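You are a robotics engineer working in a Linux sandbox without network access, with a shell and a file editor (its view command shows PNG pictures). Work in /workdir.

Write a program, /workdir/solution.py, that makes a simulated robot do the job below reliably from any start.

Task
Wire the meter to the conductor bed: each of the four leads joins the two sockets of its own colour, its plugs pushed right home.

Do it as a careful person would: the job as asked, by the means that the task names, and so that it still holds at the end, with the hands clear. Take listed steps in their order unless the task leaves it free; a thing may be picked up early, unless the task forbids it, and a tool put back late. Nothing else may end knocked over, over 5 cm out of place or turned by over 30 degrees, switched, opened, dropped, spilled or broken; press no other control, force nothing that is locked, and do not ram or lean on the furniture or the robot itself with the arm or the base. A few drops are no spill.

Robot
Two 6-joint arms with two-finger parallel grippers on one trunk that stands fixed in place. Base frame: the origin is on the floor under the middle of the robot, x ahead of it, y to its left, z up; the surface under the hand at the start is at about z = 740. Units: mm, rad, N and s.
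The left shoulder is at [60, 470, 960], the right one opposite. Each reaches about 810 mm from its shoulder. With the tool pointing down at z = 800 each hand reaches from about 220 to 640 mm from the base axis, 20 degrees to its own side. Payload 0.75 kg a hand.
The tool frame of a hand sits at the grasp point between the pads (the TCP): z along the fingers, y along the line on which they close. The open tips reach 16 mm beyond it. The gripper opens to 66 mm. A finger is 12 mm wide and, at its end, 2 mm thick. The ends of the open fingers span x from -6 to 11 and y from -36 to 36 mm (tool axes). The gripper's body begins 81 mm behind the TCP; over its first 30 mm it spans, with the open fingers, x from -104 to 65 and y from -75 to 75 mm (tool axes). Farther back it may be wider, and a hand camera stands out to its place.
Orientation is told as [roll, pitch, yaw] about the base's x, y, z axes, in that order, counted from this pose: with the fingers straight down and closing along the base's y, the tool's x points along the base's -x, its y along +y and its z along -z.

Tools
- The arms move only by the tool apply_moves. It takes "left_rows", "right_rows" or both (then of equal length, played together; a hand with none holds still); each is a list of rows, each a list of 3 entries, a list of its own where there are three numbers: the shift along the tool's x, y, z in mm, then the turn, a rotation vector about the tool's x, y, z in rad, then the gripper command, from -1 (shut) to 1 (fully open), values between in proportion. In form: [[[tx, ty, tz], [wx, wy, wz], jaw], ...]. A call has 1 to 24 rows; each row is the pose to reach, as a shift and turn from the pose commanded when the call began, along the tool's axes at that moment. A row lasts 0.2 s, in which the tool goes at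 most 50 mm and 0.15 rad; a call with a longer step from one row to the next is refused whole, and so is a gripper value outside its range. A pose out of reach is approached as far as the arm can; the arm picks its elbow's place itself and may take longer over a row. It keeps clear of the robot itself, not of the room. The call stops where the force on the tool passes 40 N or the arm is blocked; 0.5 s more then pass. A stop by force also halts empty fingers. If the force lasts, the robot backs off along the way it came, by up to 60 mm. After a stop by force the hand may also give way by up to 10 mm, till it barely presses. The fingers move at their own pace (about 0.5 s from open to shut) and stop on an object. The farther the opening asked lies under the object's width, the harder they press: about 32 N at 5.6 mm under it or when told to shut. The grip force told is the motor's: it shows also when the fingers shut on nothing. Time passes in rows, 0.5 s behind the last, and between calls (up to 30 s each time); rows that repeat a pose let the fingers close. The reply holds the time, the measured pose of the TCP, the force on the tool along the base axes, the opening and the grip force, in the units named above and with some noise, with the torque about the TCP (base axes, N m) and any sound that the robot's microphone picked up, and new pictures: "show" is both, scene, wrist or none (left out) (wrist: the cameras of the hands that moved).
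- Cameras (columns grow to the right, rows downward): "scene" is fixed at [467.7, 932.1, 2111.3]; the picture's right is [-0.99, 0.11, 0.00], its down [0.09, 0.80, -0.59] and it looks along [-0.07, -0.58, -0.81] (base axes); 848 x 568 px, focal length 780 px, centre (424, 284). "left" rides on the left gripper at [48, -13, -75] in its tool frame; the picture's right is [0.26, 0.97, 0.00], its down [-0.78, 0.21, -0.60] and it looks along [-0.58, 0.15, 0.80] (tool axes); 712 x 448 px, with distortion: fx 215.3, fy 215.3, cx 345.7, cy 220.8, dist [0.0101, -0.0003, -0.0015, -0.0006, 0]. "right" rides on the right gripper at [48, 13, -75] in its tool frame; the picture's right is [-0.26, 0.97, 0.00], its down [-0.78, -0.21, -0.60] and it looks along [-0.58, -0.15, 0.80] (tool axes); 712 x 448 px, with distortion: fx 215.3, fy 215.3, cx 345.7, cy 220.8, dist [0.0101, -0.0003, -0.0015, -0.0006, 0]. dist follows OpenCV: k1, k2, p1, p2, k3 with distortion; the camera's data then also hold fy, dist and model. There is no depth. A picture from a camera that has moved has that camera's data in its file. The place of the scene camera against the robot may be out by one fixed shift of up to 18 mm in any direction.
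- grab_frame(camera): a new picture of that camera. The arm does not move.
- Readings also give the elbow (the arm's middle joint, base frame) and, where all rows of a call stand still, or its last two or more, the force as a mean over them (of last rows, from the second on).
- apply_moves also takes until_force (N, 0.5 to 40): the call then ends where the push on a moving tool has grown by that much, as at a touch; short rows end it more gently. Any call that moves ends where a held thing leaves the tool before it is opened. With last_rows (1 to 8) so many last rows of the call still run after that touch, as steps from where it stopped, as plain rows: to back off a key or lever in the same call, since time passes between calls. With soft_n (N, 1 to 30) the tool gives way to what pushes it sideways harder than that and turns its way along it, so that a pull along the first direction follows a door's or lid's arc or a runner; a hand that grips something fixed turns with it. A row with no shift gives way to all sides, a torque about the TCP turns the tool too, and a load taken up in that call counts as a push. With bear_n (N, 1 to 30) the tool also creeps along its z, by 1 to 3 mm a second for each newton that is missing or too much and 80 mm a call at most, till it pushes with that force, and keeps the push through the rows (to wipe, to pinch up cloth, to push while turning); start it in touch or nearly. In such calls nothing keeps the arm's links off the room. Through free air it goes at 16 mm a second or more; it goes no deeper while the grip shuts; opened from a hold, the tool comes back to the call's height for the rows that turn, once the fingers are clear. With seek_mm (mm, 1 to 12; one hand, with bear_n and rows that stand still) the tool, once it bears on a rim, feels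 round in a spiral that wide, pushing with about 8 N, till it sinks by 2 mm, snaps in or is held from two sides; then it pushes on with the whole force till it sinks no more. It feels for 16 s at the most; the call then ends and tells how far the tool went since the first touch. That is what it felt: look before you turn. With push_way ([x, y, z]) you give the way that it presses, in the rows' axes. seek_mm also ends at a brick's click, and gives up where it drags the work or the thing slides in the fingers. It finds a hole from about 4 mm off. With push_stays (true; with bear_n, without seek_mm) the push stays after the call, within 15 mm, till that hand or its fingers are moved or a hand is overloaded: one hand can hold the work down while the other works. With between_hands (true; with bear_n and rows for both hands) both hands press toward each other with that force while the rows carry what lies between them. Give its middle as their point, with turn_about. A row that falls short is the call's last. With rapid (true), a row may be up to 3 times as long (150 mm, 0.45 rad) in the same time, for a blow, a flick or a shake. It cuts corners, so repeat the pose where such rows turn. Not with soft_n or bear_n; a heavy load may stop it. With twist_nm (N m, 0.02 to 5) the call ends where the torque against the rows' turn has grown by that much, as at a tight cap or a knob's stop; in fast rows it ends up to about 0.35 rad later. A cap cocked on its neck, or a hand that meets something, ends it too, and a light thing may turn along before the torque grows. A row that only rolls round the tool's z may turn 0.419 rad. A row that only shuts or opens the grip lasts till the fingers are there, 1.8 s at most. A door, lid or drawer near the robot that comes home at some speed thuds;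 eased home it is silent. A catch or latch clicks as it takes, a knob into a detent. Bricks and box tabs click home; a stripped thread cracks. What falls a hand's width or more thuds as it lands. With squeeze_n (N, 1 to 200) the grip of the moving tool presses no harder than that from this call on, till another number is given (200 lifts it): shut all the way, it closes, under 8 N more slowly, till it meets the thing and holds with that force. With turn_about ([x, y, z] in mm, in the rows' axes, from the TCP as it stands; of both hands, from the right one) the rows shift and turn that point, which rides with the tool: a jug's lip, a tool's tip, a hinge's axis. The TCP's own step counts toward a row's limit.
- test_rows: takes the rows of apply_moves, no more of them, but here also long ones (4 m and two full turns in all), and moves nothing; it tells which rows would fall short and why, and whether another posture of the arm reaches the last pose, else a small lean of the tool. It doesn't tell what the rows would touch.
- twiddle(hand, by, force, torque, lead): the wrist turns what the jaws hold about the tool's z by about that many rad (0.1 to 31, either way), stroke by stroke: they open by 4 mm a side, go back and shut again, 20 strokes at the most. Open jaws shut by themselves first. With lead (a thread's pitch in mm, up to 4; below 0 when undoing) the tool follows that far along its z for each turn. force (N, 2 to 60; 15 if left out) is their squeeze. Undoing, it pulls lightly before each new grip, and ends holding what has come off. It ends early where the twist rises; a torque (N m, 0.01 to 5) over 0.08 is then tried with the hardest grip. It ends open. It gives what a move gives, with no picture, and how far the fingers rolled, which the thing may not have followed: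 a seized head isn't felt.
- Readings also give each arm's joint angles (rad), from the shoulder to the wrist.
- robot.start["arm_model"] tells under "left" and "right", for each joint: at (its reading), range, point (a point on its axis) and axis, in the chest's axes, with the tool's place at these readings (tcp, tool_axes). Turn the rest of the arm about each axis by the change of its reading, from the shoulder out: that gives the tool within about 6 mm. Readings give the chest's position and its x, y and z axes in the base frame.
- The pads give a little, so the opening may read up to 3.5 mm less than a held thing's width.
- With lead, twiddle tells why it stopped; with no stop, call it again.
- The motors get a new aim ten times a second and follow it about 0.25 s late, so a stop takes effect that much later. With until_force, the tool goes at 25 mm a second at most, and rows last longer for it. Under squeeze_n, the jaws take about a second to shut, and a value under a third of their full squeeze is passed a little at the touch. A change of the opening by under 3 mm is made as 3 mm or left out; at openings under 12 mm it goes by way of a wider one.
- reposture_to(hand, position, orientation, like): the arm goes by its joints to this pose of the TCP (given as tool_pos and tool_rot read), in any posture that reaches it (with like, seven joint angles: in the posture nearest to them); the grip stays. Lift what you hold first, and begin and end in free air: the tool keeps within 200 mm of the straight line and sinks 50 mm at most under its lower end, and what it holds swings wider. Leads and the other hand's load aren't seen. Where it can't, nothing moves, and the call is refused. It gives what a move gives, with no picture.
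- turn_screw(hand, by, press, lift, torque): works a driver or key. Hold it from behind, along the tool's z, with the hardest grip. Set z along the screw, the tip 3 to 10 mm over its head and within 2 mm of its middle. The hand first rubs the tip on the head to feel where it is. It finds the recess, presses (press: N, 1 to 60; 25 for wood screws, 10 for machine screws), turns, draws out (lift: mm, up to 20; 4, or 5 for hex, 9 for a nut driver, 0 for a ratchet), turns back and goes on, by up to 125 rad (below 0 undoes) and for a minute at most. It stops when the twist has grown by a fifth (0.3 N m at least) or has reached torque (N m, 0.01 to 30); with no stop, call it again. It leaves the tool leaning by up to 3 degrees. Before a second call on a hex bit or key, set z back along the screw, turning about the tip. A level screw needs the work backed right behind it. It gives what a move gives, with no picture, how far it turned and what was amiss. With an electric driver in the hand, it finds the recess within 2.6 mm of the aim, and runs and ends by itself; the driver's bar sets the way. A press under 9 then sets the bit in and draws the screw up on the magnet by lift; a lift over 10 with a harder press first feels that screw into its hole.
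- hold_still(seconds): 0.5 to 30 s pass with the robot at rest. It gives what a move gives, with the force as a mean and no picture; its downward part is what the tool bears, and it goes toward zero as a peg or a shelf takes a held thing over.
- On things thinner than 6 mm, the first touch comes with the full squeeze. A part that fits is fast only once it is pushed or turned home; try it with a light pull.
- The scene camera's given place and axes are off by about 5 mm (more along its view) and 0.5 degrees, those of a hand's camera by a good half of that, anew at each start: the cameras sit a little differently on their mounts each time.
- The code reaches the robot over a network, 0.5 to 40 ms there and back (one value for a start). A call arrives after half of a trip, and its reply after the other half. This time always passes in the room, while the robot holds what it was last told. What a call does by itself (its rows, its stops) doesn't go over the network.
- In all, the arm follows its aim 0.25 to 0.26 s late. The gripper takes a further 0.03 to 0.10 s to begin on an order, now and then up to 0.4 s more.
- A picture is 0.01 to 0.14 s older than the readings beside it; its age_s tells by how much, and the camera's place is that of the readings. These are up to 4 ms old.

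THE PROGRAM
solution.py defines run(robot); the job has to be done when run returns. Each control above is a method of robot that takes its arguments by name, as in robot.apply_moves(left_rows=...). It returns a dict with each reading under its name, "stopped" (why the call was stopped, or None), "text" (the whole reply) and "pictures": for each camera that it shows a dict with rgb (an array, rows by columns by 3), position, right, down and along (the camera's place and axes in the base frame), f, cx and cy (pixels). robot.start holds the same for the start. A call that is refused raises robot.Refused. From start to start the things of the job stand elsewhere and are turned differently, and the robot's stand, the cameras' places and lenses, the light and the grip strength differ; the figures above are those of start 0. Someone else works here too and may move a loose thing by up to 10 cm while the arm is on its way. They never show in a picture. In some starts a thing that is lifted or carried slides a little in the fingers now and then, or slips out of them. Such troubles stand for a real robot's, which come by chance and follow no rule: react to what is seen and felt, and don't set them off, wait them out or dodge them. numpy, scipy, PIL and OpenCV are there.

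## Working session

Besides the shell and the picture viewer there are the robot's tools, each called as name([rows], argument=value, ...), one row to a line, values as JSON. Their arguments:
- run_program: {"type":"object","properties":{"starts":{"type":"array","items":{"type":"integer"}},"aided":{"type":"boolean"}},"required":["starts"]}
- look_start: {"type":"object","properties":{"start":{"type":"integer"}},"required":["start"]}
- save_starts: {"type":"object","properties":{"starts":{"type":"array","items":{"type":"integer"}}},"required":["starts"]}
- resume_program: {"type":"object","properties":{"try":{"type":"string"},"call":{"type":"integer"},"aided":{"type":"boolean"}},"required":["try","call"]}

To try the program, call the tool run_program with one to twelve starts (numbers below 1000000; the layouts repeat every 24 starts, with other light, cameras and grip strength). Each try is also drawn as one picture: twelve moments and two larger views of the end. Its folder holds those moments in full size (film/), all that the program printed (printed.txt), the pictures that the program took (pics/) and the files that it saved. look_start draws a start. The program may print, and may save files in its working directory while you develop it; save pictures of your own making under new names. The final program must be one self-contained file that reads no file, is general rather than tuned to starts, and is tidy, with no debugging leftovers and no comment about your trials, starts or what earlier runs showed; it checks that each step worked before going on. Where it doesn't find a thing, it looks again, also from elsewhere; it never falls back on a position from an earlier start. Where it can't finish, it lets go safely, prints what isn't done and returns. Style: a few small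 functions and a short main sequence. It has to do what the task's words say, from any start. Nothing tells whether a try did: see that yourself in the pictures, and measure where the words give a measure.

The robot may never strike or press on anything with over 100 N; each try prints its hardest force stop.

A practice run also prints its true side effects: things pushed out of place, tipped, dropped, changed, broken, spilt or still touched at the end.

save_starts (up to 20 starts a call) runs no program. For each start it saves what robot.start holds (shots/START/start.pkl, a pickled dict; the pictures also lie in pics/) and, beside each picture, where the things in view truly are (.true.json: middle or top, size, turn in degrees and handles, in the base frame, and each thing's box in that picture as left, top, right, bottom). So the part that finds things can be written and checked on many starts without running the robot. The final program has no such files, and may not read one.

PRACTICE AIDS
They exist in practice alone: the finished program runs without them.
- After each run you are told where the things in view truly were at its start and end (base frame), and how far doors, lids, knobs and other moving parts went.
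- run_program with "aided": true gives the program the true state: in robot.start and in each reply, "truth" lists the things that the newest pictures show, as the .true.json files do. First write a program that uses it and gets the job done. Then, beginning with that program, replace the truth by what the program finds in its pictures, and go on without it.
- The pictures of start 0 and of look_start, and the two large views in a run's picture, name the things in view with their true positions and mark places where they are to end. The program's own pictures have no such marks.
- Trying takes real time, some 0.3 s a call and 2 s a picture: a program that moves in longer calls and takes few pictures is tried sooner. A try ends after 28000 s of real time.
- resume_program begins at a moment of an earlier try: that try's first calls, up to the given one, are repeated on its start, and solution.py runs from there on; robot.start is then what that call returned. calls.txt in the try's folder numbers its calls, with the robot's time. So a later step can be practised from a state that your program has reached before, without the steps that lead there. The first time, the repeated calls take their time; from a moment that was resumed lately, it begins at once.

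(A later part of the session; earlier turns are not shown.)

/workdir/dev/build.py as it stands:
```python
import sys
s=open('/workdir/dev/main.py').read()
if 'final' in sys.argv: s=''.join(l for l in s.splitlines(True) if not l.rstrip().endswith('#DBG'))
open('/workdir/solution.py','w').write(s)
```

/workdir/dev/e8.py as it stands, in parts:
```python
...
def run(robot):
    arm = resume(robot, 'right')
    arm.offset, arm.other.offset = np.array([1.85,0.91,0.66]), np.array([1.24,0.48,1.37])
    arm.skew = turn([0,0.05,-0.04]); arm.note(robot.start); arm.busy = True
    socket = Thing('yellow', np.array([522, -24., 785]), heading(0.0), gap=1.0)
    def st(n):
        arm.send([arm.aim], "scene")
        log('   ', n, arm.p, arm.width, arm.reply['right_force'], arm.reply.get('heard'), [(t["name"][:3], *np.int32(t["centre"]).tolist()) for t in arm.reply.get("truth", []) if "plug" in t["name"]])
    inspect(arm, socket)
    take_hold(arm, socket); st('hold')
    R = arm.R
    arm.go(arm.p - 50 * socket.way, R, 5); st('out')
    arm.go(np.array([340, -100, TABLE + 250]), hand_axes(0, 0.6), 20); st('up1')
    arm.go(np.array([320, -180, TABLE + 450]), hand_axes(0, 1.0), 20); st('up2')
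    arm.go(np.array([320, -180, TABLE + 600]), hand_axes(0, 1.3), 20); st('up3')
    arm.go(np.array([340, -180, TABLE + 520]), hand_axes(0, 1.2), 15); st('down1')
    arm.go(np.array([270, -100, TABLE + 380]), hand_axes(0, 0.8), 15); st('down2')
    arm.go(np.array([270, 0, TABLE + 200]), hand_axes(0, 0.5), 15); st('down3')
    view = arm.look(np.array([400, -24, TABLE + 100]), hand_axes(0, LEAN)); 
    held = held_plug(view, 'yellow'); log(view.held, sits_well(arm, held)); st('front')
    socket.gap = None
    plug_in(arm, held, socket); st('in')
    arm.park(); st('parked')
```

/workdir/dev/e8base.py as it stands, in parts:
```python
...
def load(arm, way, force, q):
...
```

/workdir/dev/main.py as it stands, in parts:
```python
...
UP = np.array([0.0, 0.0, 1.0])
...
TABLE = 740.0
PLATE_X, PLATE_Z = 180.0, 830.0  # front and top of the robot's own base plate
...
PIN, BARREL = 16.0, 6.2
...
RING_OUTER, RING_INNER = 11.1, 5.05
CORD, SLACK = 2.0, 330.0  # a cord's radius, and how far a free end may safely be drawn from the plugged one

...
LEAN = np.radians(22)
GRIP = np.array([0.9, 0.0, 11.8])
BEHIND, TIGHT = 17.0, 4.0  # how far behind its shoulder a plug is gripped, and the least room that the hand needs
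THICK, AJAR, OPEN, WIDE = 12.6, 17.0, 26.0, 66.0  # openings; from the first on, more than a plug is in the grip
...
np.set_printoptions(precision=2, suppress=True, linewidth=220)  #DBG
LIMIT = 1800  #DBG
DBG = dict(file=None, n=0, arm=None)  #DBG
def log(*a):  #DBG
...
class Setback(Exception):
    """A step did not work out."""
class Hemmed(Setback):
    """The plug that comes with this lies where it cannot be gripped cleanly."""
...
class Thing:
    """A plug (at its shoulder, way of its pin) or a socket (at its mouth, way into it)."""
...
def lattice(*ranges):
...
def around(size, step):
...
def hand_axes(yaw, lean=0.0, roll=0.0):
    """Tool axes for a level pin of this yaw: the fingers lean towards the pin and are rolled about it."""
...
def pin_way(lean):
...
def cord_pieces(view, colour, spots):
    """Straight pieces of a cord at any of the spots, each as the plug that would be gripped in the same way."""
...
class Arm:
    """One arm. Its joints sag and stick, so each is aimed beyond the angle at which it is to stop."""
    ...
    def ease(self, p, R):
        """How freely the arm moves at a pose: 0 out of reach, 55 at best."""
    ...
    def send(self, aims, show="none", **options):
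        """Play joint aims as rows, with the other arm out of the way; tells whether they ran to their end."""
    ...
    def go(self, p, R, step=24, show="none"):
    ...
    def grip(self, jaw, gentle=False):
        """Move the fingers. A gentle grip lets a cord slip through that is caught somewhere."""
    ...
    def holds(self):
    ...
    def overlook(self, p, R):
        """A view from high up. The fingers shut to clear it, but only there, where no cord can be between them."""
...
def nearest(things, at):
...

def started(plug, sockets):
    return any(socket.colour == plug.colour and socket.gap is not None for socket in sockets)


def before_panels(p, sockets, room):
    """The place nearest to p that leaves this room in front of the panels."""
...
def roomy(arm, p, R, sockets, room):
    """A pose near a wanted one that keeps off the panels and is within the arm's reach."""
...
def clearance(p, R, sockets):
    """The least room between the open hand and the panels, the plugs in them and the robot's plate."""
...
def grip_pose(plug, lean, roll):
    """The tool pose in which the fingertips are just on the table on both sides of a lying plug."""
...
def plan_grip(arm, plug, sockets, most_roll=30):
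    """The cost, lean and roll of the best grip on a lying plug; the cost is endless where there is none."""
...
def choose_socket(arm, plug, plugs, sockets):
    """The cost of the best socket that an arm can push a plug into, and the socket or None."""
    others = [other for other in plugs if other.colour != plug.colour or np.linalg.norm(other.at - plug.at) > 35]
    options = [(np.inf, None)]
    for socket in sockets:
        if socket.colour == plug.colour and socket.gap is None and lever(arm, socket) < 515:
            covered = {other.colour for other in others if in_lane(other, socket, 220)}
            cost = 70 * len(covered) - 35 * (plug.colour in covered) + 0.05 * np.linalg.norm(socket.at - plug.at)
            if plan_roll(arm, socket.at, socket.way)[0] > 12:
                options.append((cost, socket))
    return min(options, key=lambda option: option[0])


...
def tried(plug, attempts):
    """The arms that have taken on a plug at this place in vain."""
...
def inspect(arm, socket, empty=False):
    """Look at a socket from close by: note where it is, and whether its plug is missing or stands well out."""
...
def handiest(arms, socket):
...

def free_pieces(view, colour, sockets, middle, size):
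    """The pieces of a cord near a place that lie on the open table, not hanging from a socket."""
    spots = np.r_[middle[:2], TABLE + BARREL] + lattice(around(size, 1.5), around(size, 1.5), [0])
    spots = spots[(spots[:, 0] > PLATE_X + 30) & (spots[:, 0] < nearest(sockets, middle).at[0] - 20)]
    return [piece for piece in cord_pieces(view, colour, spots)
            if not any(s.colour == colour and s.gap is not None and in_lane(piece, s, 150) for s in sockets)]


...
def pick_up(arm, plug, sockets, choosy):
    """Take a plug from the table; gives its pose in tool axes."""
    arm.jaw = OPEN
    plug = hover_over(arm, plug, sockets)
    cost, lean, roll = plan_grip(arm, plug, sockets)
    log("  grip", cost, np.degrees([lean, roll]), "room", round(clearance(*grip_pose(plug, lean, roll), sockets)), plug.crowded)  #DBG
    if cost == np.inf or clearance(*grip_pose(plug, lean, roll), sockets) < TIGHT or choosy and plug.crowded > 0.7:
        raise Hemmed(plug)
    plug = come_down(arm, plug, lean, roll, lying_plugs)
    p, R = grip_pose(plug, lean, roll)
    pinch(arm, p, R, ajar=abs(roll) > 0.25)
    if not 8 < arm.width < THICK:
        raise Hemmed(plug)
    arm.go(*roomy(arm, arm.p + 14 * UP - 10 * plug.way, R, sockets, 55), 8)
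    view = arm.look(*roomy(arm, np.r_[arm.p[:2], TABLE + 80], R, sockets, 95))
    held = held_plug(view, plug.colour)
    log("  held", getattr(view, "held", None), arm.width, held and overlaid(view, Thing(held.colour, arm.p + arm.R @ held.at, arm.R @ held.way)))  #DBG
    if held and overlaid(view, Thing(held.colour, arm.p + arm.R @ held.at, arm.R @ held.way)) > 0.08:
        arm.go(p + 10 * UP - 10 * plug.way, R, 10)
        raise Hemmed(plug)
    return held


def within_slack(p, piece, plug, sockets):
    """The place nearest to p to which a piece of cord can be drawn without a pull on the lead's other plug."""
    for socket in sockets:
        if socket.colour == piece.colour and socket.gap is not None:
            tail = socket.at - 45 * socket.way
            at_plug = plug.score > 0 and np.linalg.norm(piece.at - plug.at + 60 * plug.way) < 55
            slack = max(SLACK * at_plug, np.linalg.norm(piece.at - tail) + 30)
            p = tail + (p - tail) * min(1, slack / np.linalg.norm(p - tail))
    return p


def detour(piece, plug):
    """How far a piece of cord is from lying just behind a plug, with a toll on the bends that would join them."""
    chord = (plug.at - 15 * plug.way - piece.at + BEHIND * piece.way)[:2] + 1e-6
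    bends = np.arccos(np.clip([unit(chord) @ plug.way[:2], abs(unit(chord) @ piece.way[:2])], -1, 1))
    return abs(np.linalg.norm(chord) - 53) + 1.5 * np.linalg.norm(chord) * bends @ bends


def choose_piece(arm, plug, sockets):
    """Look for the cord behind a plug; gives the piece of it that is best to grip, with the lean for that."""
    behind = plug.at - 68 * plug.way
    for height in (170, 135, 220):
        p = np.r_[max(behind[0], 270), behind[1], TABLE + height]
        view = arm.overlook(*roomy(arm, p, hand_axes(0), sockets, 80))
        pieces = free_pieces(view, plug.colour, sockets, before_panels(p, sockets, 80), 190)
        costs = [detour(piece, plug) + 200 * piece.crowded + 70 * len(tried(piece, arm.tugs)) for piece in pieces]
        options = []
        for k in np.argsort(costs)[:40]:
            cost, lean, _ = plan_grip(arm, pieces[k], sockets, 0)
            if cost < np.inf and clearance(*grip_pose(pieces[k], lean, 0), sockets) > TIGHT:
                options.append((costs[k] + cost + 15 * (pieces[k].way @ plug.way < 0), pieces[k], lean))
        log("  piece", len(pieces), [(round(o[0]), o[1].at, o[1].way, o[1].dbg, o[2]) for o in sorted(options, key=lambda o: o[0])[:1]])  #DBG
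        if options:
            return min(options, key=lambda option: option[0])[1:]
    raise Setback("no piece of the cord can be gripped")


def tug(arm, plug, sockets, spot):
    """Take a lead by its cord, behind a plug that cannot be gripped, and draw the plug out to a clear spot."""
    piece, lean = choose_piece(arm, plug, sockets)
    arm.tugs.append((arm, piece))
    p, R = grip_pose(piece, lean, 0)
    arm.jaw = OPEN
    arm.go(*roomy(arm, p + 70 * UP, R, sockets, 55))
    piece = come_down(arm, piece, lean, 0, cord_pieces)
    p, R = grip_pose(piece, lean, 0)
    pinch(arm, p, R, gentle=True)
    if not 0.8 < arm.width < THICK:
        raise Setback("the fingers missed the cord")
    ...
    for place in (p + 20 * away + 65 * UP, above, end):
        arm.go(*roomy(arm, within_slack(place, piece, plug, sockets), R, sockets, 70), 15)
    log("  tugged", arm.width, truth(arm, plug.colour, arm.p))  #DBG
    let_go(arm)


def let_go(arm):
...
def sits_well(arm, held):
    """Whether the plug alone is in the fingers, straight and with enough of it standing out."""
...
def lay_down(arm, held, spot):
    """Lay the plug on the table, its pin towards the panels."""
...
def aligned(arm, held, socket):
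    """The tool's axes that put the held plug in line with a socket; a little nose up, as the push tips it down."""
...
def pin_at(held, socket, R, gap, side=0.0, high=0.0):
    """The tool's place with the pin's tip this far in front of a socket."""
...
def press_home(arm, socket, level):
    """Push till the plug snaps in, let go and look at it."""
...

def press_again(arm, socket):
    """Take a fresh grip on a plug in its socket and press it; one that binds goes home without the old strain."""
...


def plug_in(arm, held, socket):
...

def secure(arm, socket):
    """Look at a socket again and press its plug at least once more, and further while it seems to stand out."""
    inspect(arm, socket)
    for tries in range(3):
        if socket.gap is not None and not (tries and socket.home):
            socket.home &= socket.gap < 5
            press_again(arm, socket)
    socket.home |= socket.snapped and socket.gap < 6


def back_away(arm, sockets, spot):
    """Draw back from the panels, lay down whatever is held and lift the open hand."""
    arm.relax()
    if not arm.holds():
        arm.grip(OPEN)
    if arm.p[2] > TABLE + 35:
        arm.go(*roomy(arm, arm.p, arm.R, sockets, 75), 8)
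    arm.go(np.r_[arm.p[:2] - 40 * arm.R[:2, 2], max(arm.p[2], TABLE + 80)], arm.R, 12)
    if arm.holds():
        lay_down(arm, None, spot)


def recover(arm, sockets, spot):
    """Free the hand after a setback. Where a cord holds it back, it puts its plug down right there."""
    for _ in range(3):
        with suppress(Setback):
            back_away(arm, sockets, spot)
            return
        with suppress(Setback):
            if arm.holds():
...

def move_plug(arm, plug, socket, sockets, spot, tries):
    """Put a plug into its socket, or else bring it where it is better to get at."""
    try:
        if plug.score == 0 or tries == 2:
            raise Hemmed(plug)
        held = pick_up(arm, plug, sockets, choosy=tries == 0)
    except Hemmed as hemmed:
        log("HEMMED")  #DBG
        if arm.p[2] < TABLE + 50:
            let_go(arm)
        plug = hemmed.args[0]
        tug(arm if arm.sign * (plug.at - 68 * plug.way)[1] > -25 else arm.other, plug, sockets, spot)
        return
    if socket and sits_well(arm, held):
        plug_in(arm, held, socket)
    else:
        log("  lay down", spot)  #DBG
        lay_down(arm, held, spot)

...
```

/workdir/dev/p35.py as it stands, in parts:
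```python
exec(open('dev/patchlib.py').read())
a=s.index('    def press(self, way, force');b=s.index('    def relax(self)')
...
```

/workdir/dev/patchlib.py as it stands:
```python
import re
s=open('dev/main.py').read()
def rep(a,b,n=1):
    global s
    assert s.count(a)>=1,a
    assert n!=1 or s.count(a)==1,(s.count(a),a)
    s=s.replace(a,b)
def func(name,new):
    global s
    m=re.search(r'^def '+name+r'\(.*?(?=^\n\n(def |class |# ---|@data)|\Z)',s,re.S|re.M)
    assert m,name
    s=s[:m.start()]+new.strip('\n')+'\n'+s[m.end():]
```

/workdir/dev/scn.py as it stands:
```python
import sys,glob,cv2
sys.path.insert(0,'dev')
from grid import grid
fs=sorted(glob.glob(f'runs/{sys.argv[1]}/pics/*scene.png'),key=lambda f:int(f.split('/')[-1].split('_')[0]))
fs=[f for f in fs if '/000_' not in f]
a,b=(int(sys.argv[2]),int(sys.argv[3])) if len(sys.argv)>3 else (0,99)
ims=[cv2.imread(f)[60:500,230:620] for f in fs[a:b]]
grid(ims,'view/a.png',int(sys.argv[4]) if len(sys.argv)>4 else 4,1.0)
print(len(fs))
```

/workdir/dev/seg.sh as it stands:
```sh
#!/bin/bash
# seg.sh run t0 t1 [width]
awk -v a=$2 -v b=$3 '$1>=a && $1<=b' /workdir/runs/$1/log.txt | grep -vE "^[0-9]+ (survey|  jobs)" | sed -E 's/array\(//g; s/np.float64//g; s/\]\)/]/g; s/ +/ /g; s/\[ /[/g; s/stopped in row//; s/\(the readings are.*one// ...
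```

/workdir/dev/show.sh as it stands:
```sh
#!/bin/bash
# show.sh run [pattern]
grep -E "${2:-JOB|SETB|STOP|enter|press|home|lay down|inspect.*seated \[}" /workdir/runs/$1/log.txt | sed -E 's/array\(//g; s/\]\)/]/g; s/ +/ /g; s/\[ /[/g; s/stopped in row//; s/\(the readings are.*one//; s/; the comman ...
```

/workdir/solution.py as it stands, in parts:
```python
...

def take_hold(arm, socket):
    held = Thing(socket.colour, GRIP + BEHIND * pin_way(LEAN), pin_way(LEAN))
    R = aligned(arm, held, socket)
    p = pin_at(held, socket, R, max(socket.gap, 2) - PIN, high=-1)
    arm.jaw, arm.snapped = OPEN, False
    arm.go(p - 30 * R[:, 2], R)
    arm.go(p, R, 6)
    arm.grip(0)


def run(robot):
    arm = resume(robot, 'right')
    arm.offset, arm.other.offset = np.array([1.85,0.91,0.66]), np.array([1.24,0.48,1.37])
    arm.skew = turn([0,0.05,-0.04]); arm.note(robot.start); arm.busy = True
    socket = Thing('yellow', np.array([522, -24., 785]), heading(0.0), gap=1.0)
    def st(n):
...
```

View /workdir/view/a.png

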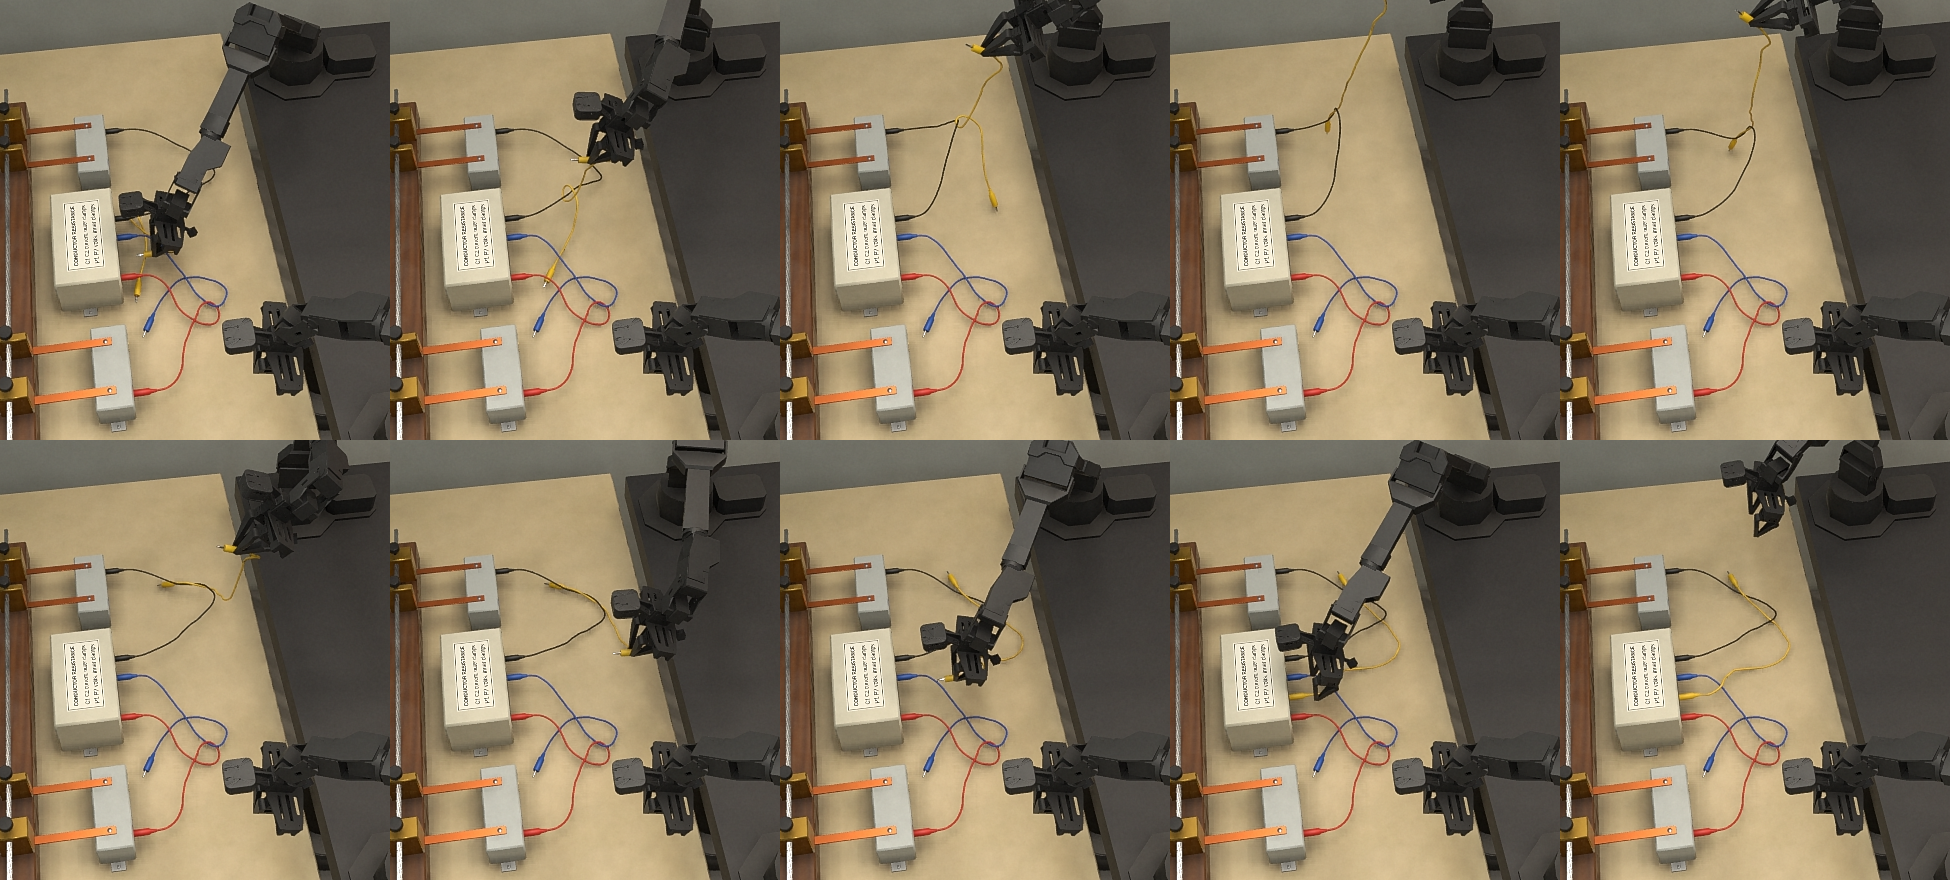

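```bash
cd /workdir; cat > dev/t36.py <<'EOF'
import pickle, types
exec(open('dev/main.py').read())
st = pickle.load(open('/workdir/shots/0/start.pkl', 'rb'))
robot = types.SimpleNamespace(start=st)
arm = Arm(robot, 'left')
for lean in (1.1, 1.3, 1.5, 1.7):
    print('lean', lean)
    for h in (500, 560, 620, 700, 760, 820):
        print(h, [[round(arm.ease(np.array([x, y, TABLE + h]), hand_axes(0, lean))) for y in (50, 100, 150, 200, 250, 300)] for x in (290, 350, 410)])
EOF
python3 dev/t36.py
```

```text
lean 1.1
500 [[55, 55, 55, 55, 55, 55], [55, 55, 55, 55, 55, 55], [42, 55, 55, 55, 55, 55]]
560 [[14, 55, 55, 55, 55, 55], [0, 49, 55, 55, 55, 55], [0, 34, 55, 55, 55, 55]]
620 [[0, 0, 41, 55, 55, 55], [0, 0, 30, 55, 55, 55], [0, 0, 0, 42, 55, 55]]
700 [[0, 0, 0, 0, 0, 29], [0, 0, 0, 0, 0, 2], [0, 0, 0, 0, 0, 0]]
760 [[0, 0, 0, 0, 0, 0], [0, 0, 0, 0, 0, 0], [0, 0, 0, 0, 0, 0]]
820 [[0, 0, 0, 0, 0, 0], [0, 0, 0, 0, 0, 0], [0, 0, 0, 0, 0, 0]]
lean 1.3
500 [[55, 55, 55, 55, 55, 55], [55, 55, 55, 55, 55, 55], [55, 55, 55, 55, 55, 55]]
560 [[52, 55, 55, 55, 55, 55], [45, 55, 55, 55, 55, 55], [29, 55, 55, 55, 55, 55]]
620 [[0, 43, 55, 55, 55, 55], [0, 34, 55, 55, 55, 55], [0, 0, 50, 55, 55, 55]]
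700 [[0, 0, 0, 26, 51, 55], [0, 0, 0, 3, 43, 55], [0, 0, 0, 0, 27, 46]]
760 [[0, 0, 0, 0, 0, 0], [0, 0, 0, 0, 0, 0], [0, 0, 0, 0, 0, 0]]
820 [[0, 0, 0, 0, 0, 0], [0, 0, 0, 0, 0, 0], [0, 0, 0, 0, 0, 0]]
lean 1.5
500 [[55, 55, 55, 55, 55, 55], [55, 55, 55, 55, 55, 55], [55, 55, 55, 55, 55, 55]]
560 [[55, 55, 55, 55, 55, 55], [55, 55, 55, 55, 55, 55], [55, 55, 55, 55, 55, 55]]
620 [[38, 55, 55, 55, 55, 55], [30, 55, 55, 55, 55, 55], [0, 51, 55, 55, 55, 55]]
700 [[0, 0, 39, 55, 55, 55], [0, 0, 31, 55, 55, 55], [0, 0, 0, 45, 55, 55]]
760 [[0, 0, 0, 0, 29, 48], [0, 0, 0, 0, 16, 41], [0, 0, 0, 0, 0, 26]]
820 [[0, 0, 0, 0, 0, 0], [0, 0, 0, 0, 0, 0], [0, 0, 0, 0, 0, 0]]
lean 1.7
500 [[55, 55, 55, 55, 55, 55], [55, 55, 55, 55, 55, 55], [55, 55, 55, 55, 55, 55]]
560 [[55, 55, 55, 55, 55, 55], [55, 55, 55, 55, 55, 55], [55, 55, 55, 55, 55, 55]]
620 [[55, 55, 55, 55, 55, 55], [55, 55, 55, 55, 55, 55], [46, 55, 55, 55, 55, 55]]
700 [[0, 43, 55, 55, 55, 55], [0, 35, 55, 55, 55, 55], [0, 8, 50, 55, 55, 55]]
760 [[0, 0, 0, 48, 55, 55], [0, 0, 0, 41, 55, 55], [0, 0, 0, 23, 47, 55]]
820 [[0, 0, 0, 0, 0, 24], [0, 0, 0, 0, 0, 1], [0, 0, 0, 0, 0, 0]]
```

```bash
cd /workdir; python3 - <<'EOF'
s=open('dev/e8.py').read()
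a=s.index("    arm.go(np.array([340, -100"); b=s.index("    view = arm.look")
s=s[:a]+'''    arm.go(np.array([380, -60, TABLE + 200]), hand_axes(0, 0.6), 20); st('up1')
    arm.go(np.array([350, -200, TABLE + 700]), hand_axes(0, 1.5), 20); st('up3')
    arm.go(np.array([350, -150, TABLE + 520]), hand_axes(0, 1.2), 15); st('down1')
    arm.go(np.array([270, -60, TABLE + 300]), hand_axes(0, 0.7), 15); st('down2')
'''+s[b:]
open('dev/e8.py','w').write(s)
EOF
cat dev/main.py dev/e8base.py dev/e8.py > solution.py
```

```text
(no output)
```

resume_program(try="036_start53", call=275, aided=true)

```text
start 53: the program ran to its end; ended at 675 s after 36 calls; force stops 0; side effects: none; picture: runs/038_start53/film.png
truly, at the start (base frame, mm): blue meter lead middle [409.0, 288.0, 743.0]; blue banana plug middle [441.0, 132.0, 746.0], turned 115.0 degrees; blue banana plug middle [491.0, 152.0, 746.0], turned 161.0 degrees; red meter lead middle [343.0, 135.0, 743.0]; red banana plug middle [267.0, -5.0, 746.0], turned 63.0 degrees; red banana plug middle [318.0, -22.0, 746.0], turned 59.0 degrees; black meter lead middle [465.0, -328.0, 743.0]; black banana plug middle [384.0, -197.0, 746.0], turned 14.0 degrees; black banana plug middle [430.0, -170.0, 746.0], turned -101.0 degrees; yellow meter lead middle [350.0, -196.0, 743.0]; yellow banana plug middle [372.0, -54.0, 746.0], turned -35.0 degrees; yellow banana plug middle [426.0, -53.0, 746.0], turned -120.0 degrees
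truly, at the end (base frame, mm): blue meter lead middle [393.0, 30.0, 753.0]; blue banana plug middle [484.0, 128.0, 746.0], turned -30.0 degrees; blue banana plug middle [517.0, -75.0, 782.0], turned 76.0 degrees; red meter lead middle [407.0, 140.0, 763.0]; red banana plug middle [517.0, 280.0, 782.0], turned -91.0 degrees; red banana plug middle [517.0, 25.0, 782.0], turned 92.0 degrees; black meter lead middle [376.0, -250.0, 773.0]; black banana plug middle [517.0, -380.0, 782.0], turned -91.0 degrees; black banana plug middle [517.0, -125.0, 782.0], turned -112.0 degrees; yellow meter lead middle [330.0, -18.0, 752.0]; yellow banana plug middle [342.0, -163.0, 746.0], turned 176.0 degrees; yellow banana plug middle [517.0, -25.0, 782.0], turned -90.0 degrees
```

```bash
cd /workdir; dev/seg.sh 038_start53 0 2000 330 | sed "s/[(',]//g" | sed -E 's/\[blu.*782\) yel/yel/' | cut -c1-150; python3 dev/scn.py 038_start53 2 12 4
```

```text
612 inspect right yellow [522. -24. 785.] seated [521.28 -23.83 784.97 -0. 0. 2.98 1. 0.96] ring None [516.0 -25.0 782.0] 90 -91.0)
617 hold [499.9 -27. 794.1] 11.5 [-13.7 -15.1 5.0] None yel 493 42 746) yel 516 -25 781)]
621 out [448.3 -29.4 790.6] 11.5 [9.4 12.3 -6.9] None yel 494 43 747) yel 465 -27 777)]
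624 up1 [378.8 -60.9 939.9] 11.5 [7.0 11.6 -3.5] None yel 487 43 746) yel 399 -60 932)]
632 up3 [352.2 -198.1 1436.9] 11.5 [-2.1 -9.0 -10.9] None yel 305 -145 913) yel 369 -198 1447)]
636 down1 [350.7 -150.6 1256.8] 11.5 [-2.2 -2.9 0.0] None yel 337 -158 761) yel 371 -150 1263)]
641 down2 [271.2 -60.2 1041.5] 11.5 [-0.7 0.4 3.5] None yel 325 -146 746) yel 293 -59 1037)]
644 [17.23 0.26 -0.12 0. 0.01 0.88 0.81] True
645 front [402.2 -20.2 845.7] 11.3 [-6.9 -11.7 1.1] None yel 341 -161 746) yel 420 -20 833)]
648 sight 45 0 ring [521.51 -26.05 785.42] [-0. -0.03 0.03] [1. 0.91 -0.03] tip-ring [-41.74 5.13 1.99] [-0. 0.05 -0.04] [459.0 -21.0 784.0] 91 -93.0)
648 held [17.66 -0.1 -0.91 -0.01 0.01 0.92 0.84] 11.3
649 sight 20 0 ring [520.69 -24.36 783.76] [-0. 0. -0.] [0.97 0.71 -0.01] tip-ring [-19.21 0.33 0.25] [-0. 0.02 -0.07] [481.0 -24.0 782.0] 91 -99.0)
657 enter [0. -0.5] [0.35 0.72 0.09] [5.41 -0.3 -0.2 ] [10.25 -1.29 0.68] [12.95 -1.11 0.39] [-22.8 -9.6 -0.2] [512.0 -25.0 782.0] 91 -96.0)
661 press 22 1 -0.3 [501.1 -28.9 794.8] [-14.0 5.2 0.5] snap [517.0 -25.0 782.0] 90 -90.0)
665 home True [517.0 -25.0 782.0] 90 -90.0)
668 inspect right yellow [520.69 -24.38 783.78] seated [520.75 -22.79 783.86 0.03 -0. 0.64 0.98 0.99] ring None [517.0 -25.0 782.0] 90 -90.0)
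669 in [466. -22. 825.7] 65.9 [-6.6 -8.5 2.0] None yel 342 -163 746) yel 517 -25 782)]
675 parked [318.5 -340. 957.8] 65.9 [7.0 5.7 -0.3] None yel 342 -163 746) yel 517 -25 782)]
10
```

View /workdir/view/a.png

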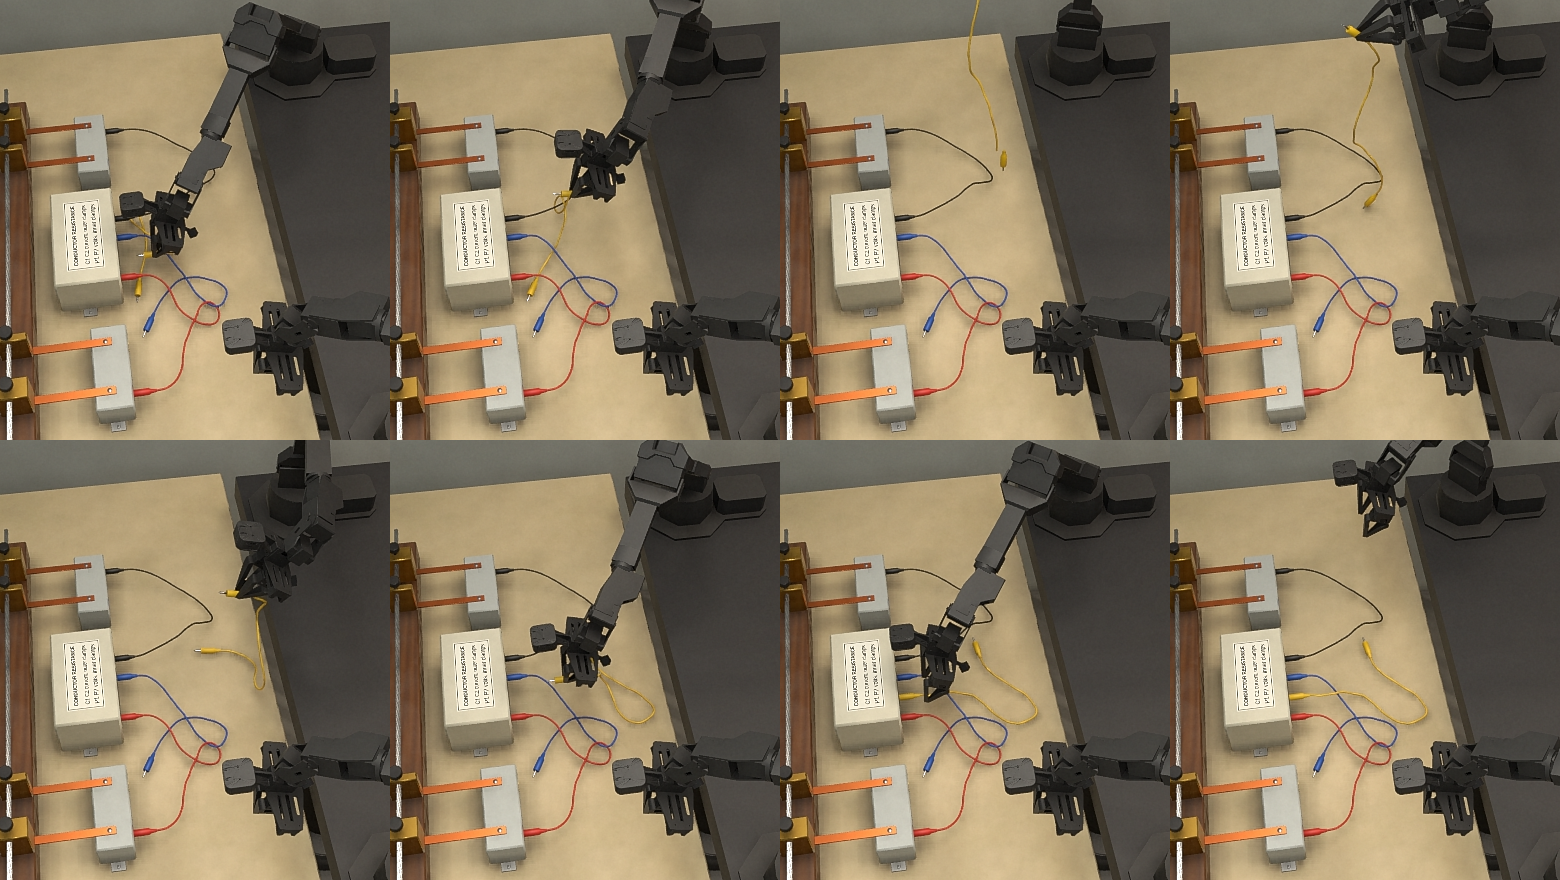

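```bash
cd /workdir; python3 - <<'EOF'
exec(open('dev/patchlib.py').read())
rep('''CORD, SLACK = 2.0, 330.0  # a cord's radius, and how far a free end may safely be drawn from the plugged one''',
    '''CORD, HANG = 2.0, 530.0  # a cord's radius, and how far a lead hangs down from the hand''')
func('started','''
def started(plug, sockets):
    """The socket that holds the other plug of the same lead, or None."""
    return next((socket for socket in sockets if socket.colour == plug.colour and socket.gap is not None), None)
''')
func('free_pieces','''
def free_pieces(view, colour, sockets, middle, size):
    """The pieces of a cord near a place that lie on the open table."""
    spots = np.r_[middle[:2], TABLE + BARREL] + lattice(around(size, 1.5), around(size, 1.5), [0])
    spots = spots[(spots[:, 0] > PLATE_X + 30) & (spots[:, 0] < nearest(sockets, middle).at[0] - 20)]
    return cord_pieces(view, colour, spots)
''')
func('in_lane','''
def in_lane(plug, socket):
    """Whether a plug lies in front of a socket, where the cord from it comes down."""
    offset = socket.at - plug.at + BEHIND * plug.way
    return -20 < offset @ socket.way < 220 and abs(np.cross(offset, socket.way)[2]) < 38
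''')
rep("in_lane(other, socket, 220)","in_lane(other, socket)")
a=s.index('def within_slack'); b=s.index('def detour')
s=s[:a]+s[b:]
rep("arm.go(*roomy(arm, within_slack(place, piece, plug, sockets), R, sockets, 70), 15)","arm.go(*roomy(arm, place, R, sockets, 70), 15)")
func('choose_piece','''
def choose_piece(arm, plug, sockets):
    """Look for the cord behind a plug; gives the piece of it that is best to grip, with the lean for that."""
    behind, options = plug.at - 68 * plug.way, []
    for height in (170, 135, 220):
        p = np.r_[max(behind[0], 270), behind[1], TABLE + height]
        view = arm.overlook(*roomy(arm, p, hand_axes(0), sockets, 80))
        pieces = free_pieces(view, plug.colour, sockets, before_panels(p, sockets, 80), 190)
        costs = [detour(piece, plug) + 200 * piece.crowded + 70 * len(tried(piece, arm.tugs)) for piece in pieces]
        for k in np.argsort(costs)[:40]:
            cost, lean, _ = plan_grip(arm, pieces[k], sockets, 0)
            if cost < np.inf and clearance(*grip_pose(pieces[k], lean, 0), sockets) > TIGHT:
                options.append((costs[k] + cost + 15 * (pieces[k].way @ plug.way < 0), pieces[k], lean))
        log("  piece", len(pieces), [(round(o[0]), o[1].at, o[1].way, o[1].dbg, o[2]) for o in sorted(options, key=lambda o: o[0])[:1]])  #DBG
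        if any(cost < 150 for cost, *_ in options):
            break
    if not options:
        raise Setback("no piece of the cord can be gripped")
    return min(options, key=lambda option: option[0])[1:]
''')
rep('''"""Take a lead by its cord, behind a plug that cannot be gripped, and draw the plug out to a clear spot."""''',
    '''"""Take a loose lead by its cord, behind a plug that cannot be gripped, and draw the plug out to a clear spot."""''')
rep("arm.p + 14 * UP - 10 * plug.way, R, sockets, 55), 8)","arm.p + 9 * UP - 22 * plug.way, R, sockets, 55), 8)")
func('press_again','''
def take_hold(arm, socket):
    """Grip a plug that is in its socket; gives its pose in tool axes."""
    held = Thing(socket.colour, GRIP + BEHIND * pin_way(LEAN), pin_way(LEAN))
    R = aligned(arm, held, socket)
    p = pin_at(held, socket, R, max(socket.gap, 2) - PIN, high=-1)
    arm.jaw, arm.snapped = OPEN, False
    arm.go(p - 30 * R[:, 2], R)
    arm.go(p, R, 6)
    arm.grip(0)
    if not arm.holds():
        socket.home = False
        raise Setback("the fingers missed the plug")
    return held
''')
func('secure','''
def secure(arm, socket):
    """Look at a socket again and press its plug with a fresh grip: once, and further while it seems to stand out."""
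    inspect(arm, socket)
    for tries in range(3):
        if socket.gap is not None and not (tries and socket.home):
            socket.home &= socket.gap < 5
            take_hold(arm, socket)
            press_home(arm, socket, arm.p[2])
    socket.home |= socket.snapped and socket.gap < 6


def lift_free(arm, socket):
    """Unplug a lead and lift it till it hangs free, let its other plug down on the open table and plug in again."""
    if not inspect(arm, socket) or socket.gap is None:
        raise Setback("the plug does not show in its socket")
    held = take_hold(arm, socket)
    socket.home = socket.snapped = False
    arm.go(arm.p - 50 * socket.way, arm.R, 5)
    if not arm.holds():
        raise Setback("the plug does not come out")
    socket.gap = None
    x, y = socket.at[0] - 165, arm.sign * socket.at[1]
    for x, y, z, lean in ((x + 20, y, 200, 0.6), (x, 220, HANG + 170, 1.5), (x, 50 if y > 150 else y + 150, HANG, 1.4),
                          (270, y, 300, 0.7), (x, y, 120, LEAN)):
        arm.go(np.array([x, arm.sign * y, TABLE + z]), hand_axes(0, lean), 16)
        arm.send([arm.aim], "scene"); log("  lifted", arm.p, arm.width, arm.reply[arm.side + "_force"], [np.int32(t["centre"]).tolist() for t in arm.reply.get("truth", []) if t["name"].startswith(socket.colour) and "plug" in t["name"]])  #DBG
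    plug_in(arm, held, socket)
''')
func('move_plug','''
def move_plug(arm, plug, socket, sockets, spot, tries):
    """Put a plug into its socket, or else bring it where it is better to get at."""
    try:
        if started(plug, sockets) and plug.colour not in DBG.setdefault("forced", []) and FORCE: DBG["forced"].append(plug.colour); raise Hemmed(plug)  #DBG
        if plug.score == 0 or tries == 2:
            raise Hemmed(plug)
        held = pick_up(arm, plug, sockets, choosy=tries == 0)
    except Hemmed as hemmed:
        log("HEMMED")  #DBG
        free_plug(arm, hemmed.args[0], sockets, spot)
        return
    if socket and sits_well(arm, held):
        plug_in(arm, held, socket)
    else:
        log("  lay down", spot)  #DBG
        lay_down(arm, held, spot)
''')
rep('''def move_plug(''','''def free_plug(arm, plug, sockets, spot):
    """Bring a plug that cannot be gripped out into the open, by its cord or by the lead's other plug."""
    if arm.p[2] < TABLE + 50:
        let_go(arm)
    filled = started(plug, sockets)
    if filled:
        lift_free(handiest((arm, arm.other), filled), filled)
    else:
        tug(arm if arm.sign * (plug.at - 68 * plug.way)[1] > -25 else arm.other, plug, sockets, spot)


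def move_plug(''')
rep("LIMIT = 1800  #DBG","LIMIT = 1800  #DBG\nFORCE = True  #DBG")
open('dev/main.py','w').write(s)
EOF
grep -n "press_again\|within_slack\|SLACK" dev/main.py; cat dev/sum.sh; python3 dev/build.py; python3 -c "import ast;ast.parse(open('solution.py').read())"
```

```text
#!/bin/bash
for r in "$@"; do echo "== $r"; /workdir/dev/show.sh $r "JOB|SETB|HEMM|home|lay down|tugged|hidden|enter" 400 | awk '/JOB/{printf "\n%s %s %s (%d,%d)->%s:",$1,substr($3,1,1),$4,substr($5,2),$6,($9=="None"?"-":int($10)); next} /enter/{printf " e"; next} /home/{printf " H%s",substr($3,1,1); next} /HEMM/{printf " HEM"; next} /tugged/{printf " tug"; next} /lay down/{printf " lay"; next} {$1="";printf "%s;",substr($0,1,48)}'; echo; done
```

```bash
cd /workdir; python3 - <<'EOF'
exec(open('dev/patchlib.py').read())
rep('''    x, y = socket.at[0] - 165, arm.sign * socket.at[1]
    for x, y, z, lean in ((x + 20, y, 200, 0.6), (x, 220, HANG + 170, 1.5), (x, 50 if y > 150 else y + 150, HANG, 1.4),
                          (270, y, 300, 0.7), (x, y, 120, LEAN)):
''','''    front, side = socket.at[0] - 165, arm.sign * socket.at[1]
    for x, y, z, lean in ((front + 20, side, 200, 0.6), (front, 220, HANG + 170, 1.5),
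                          (front, 50 if side > 150 else side + 150, HANG, 1.4), (270, side, 300, 0.7)):
''')
rep("lay down/{printf","lay down/{printf") if 0 else None
open('dev/main.py','w').write(s)
EOF
sed -i 's/"JOB|SETB|HEMM|home|lay down|tugged|hidden|enter"/"JOB|SETB|HEMM|home|lay down|tugged|hidden|enter|lifted"/; s/\/tugged\/{printf " tug"; next}/\/tugged\/{printf " tug"; next} \/lifted\/{printf "^"; next}/' dev/sum.sh; python3 dev/build.py
```

```text
(no output)
```

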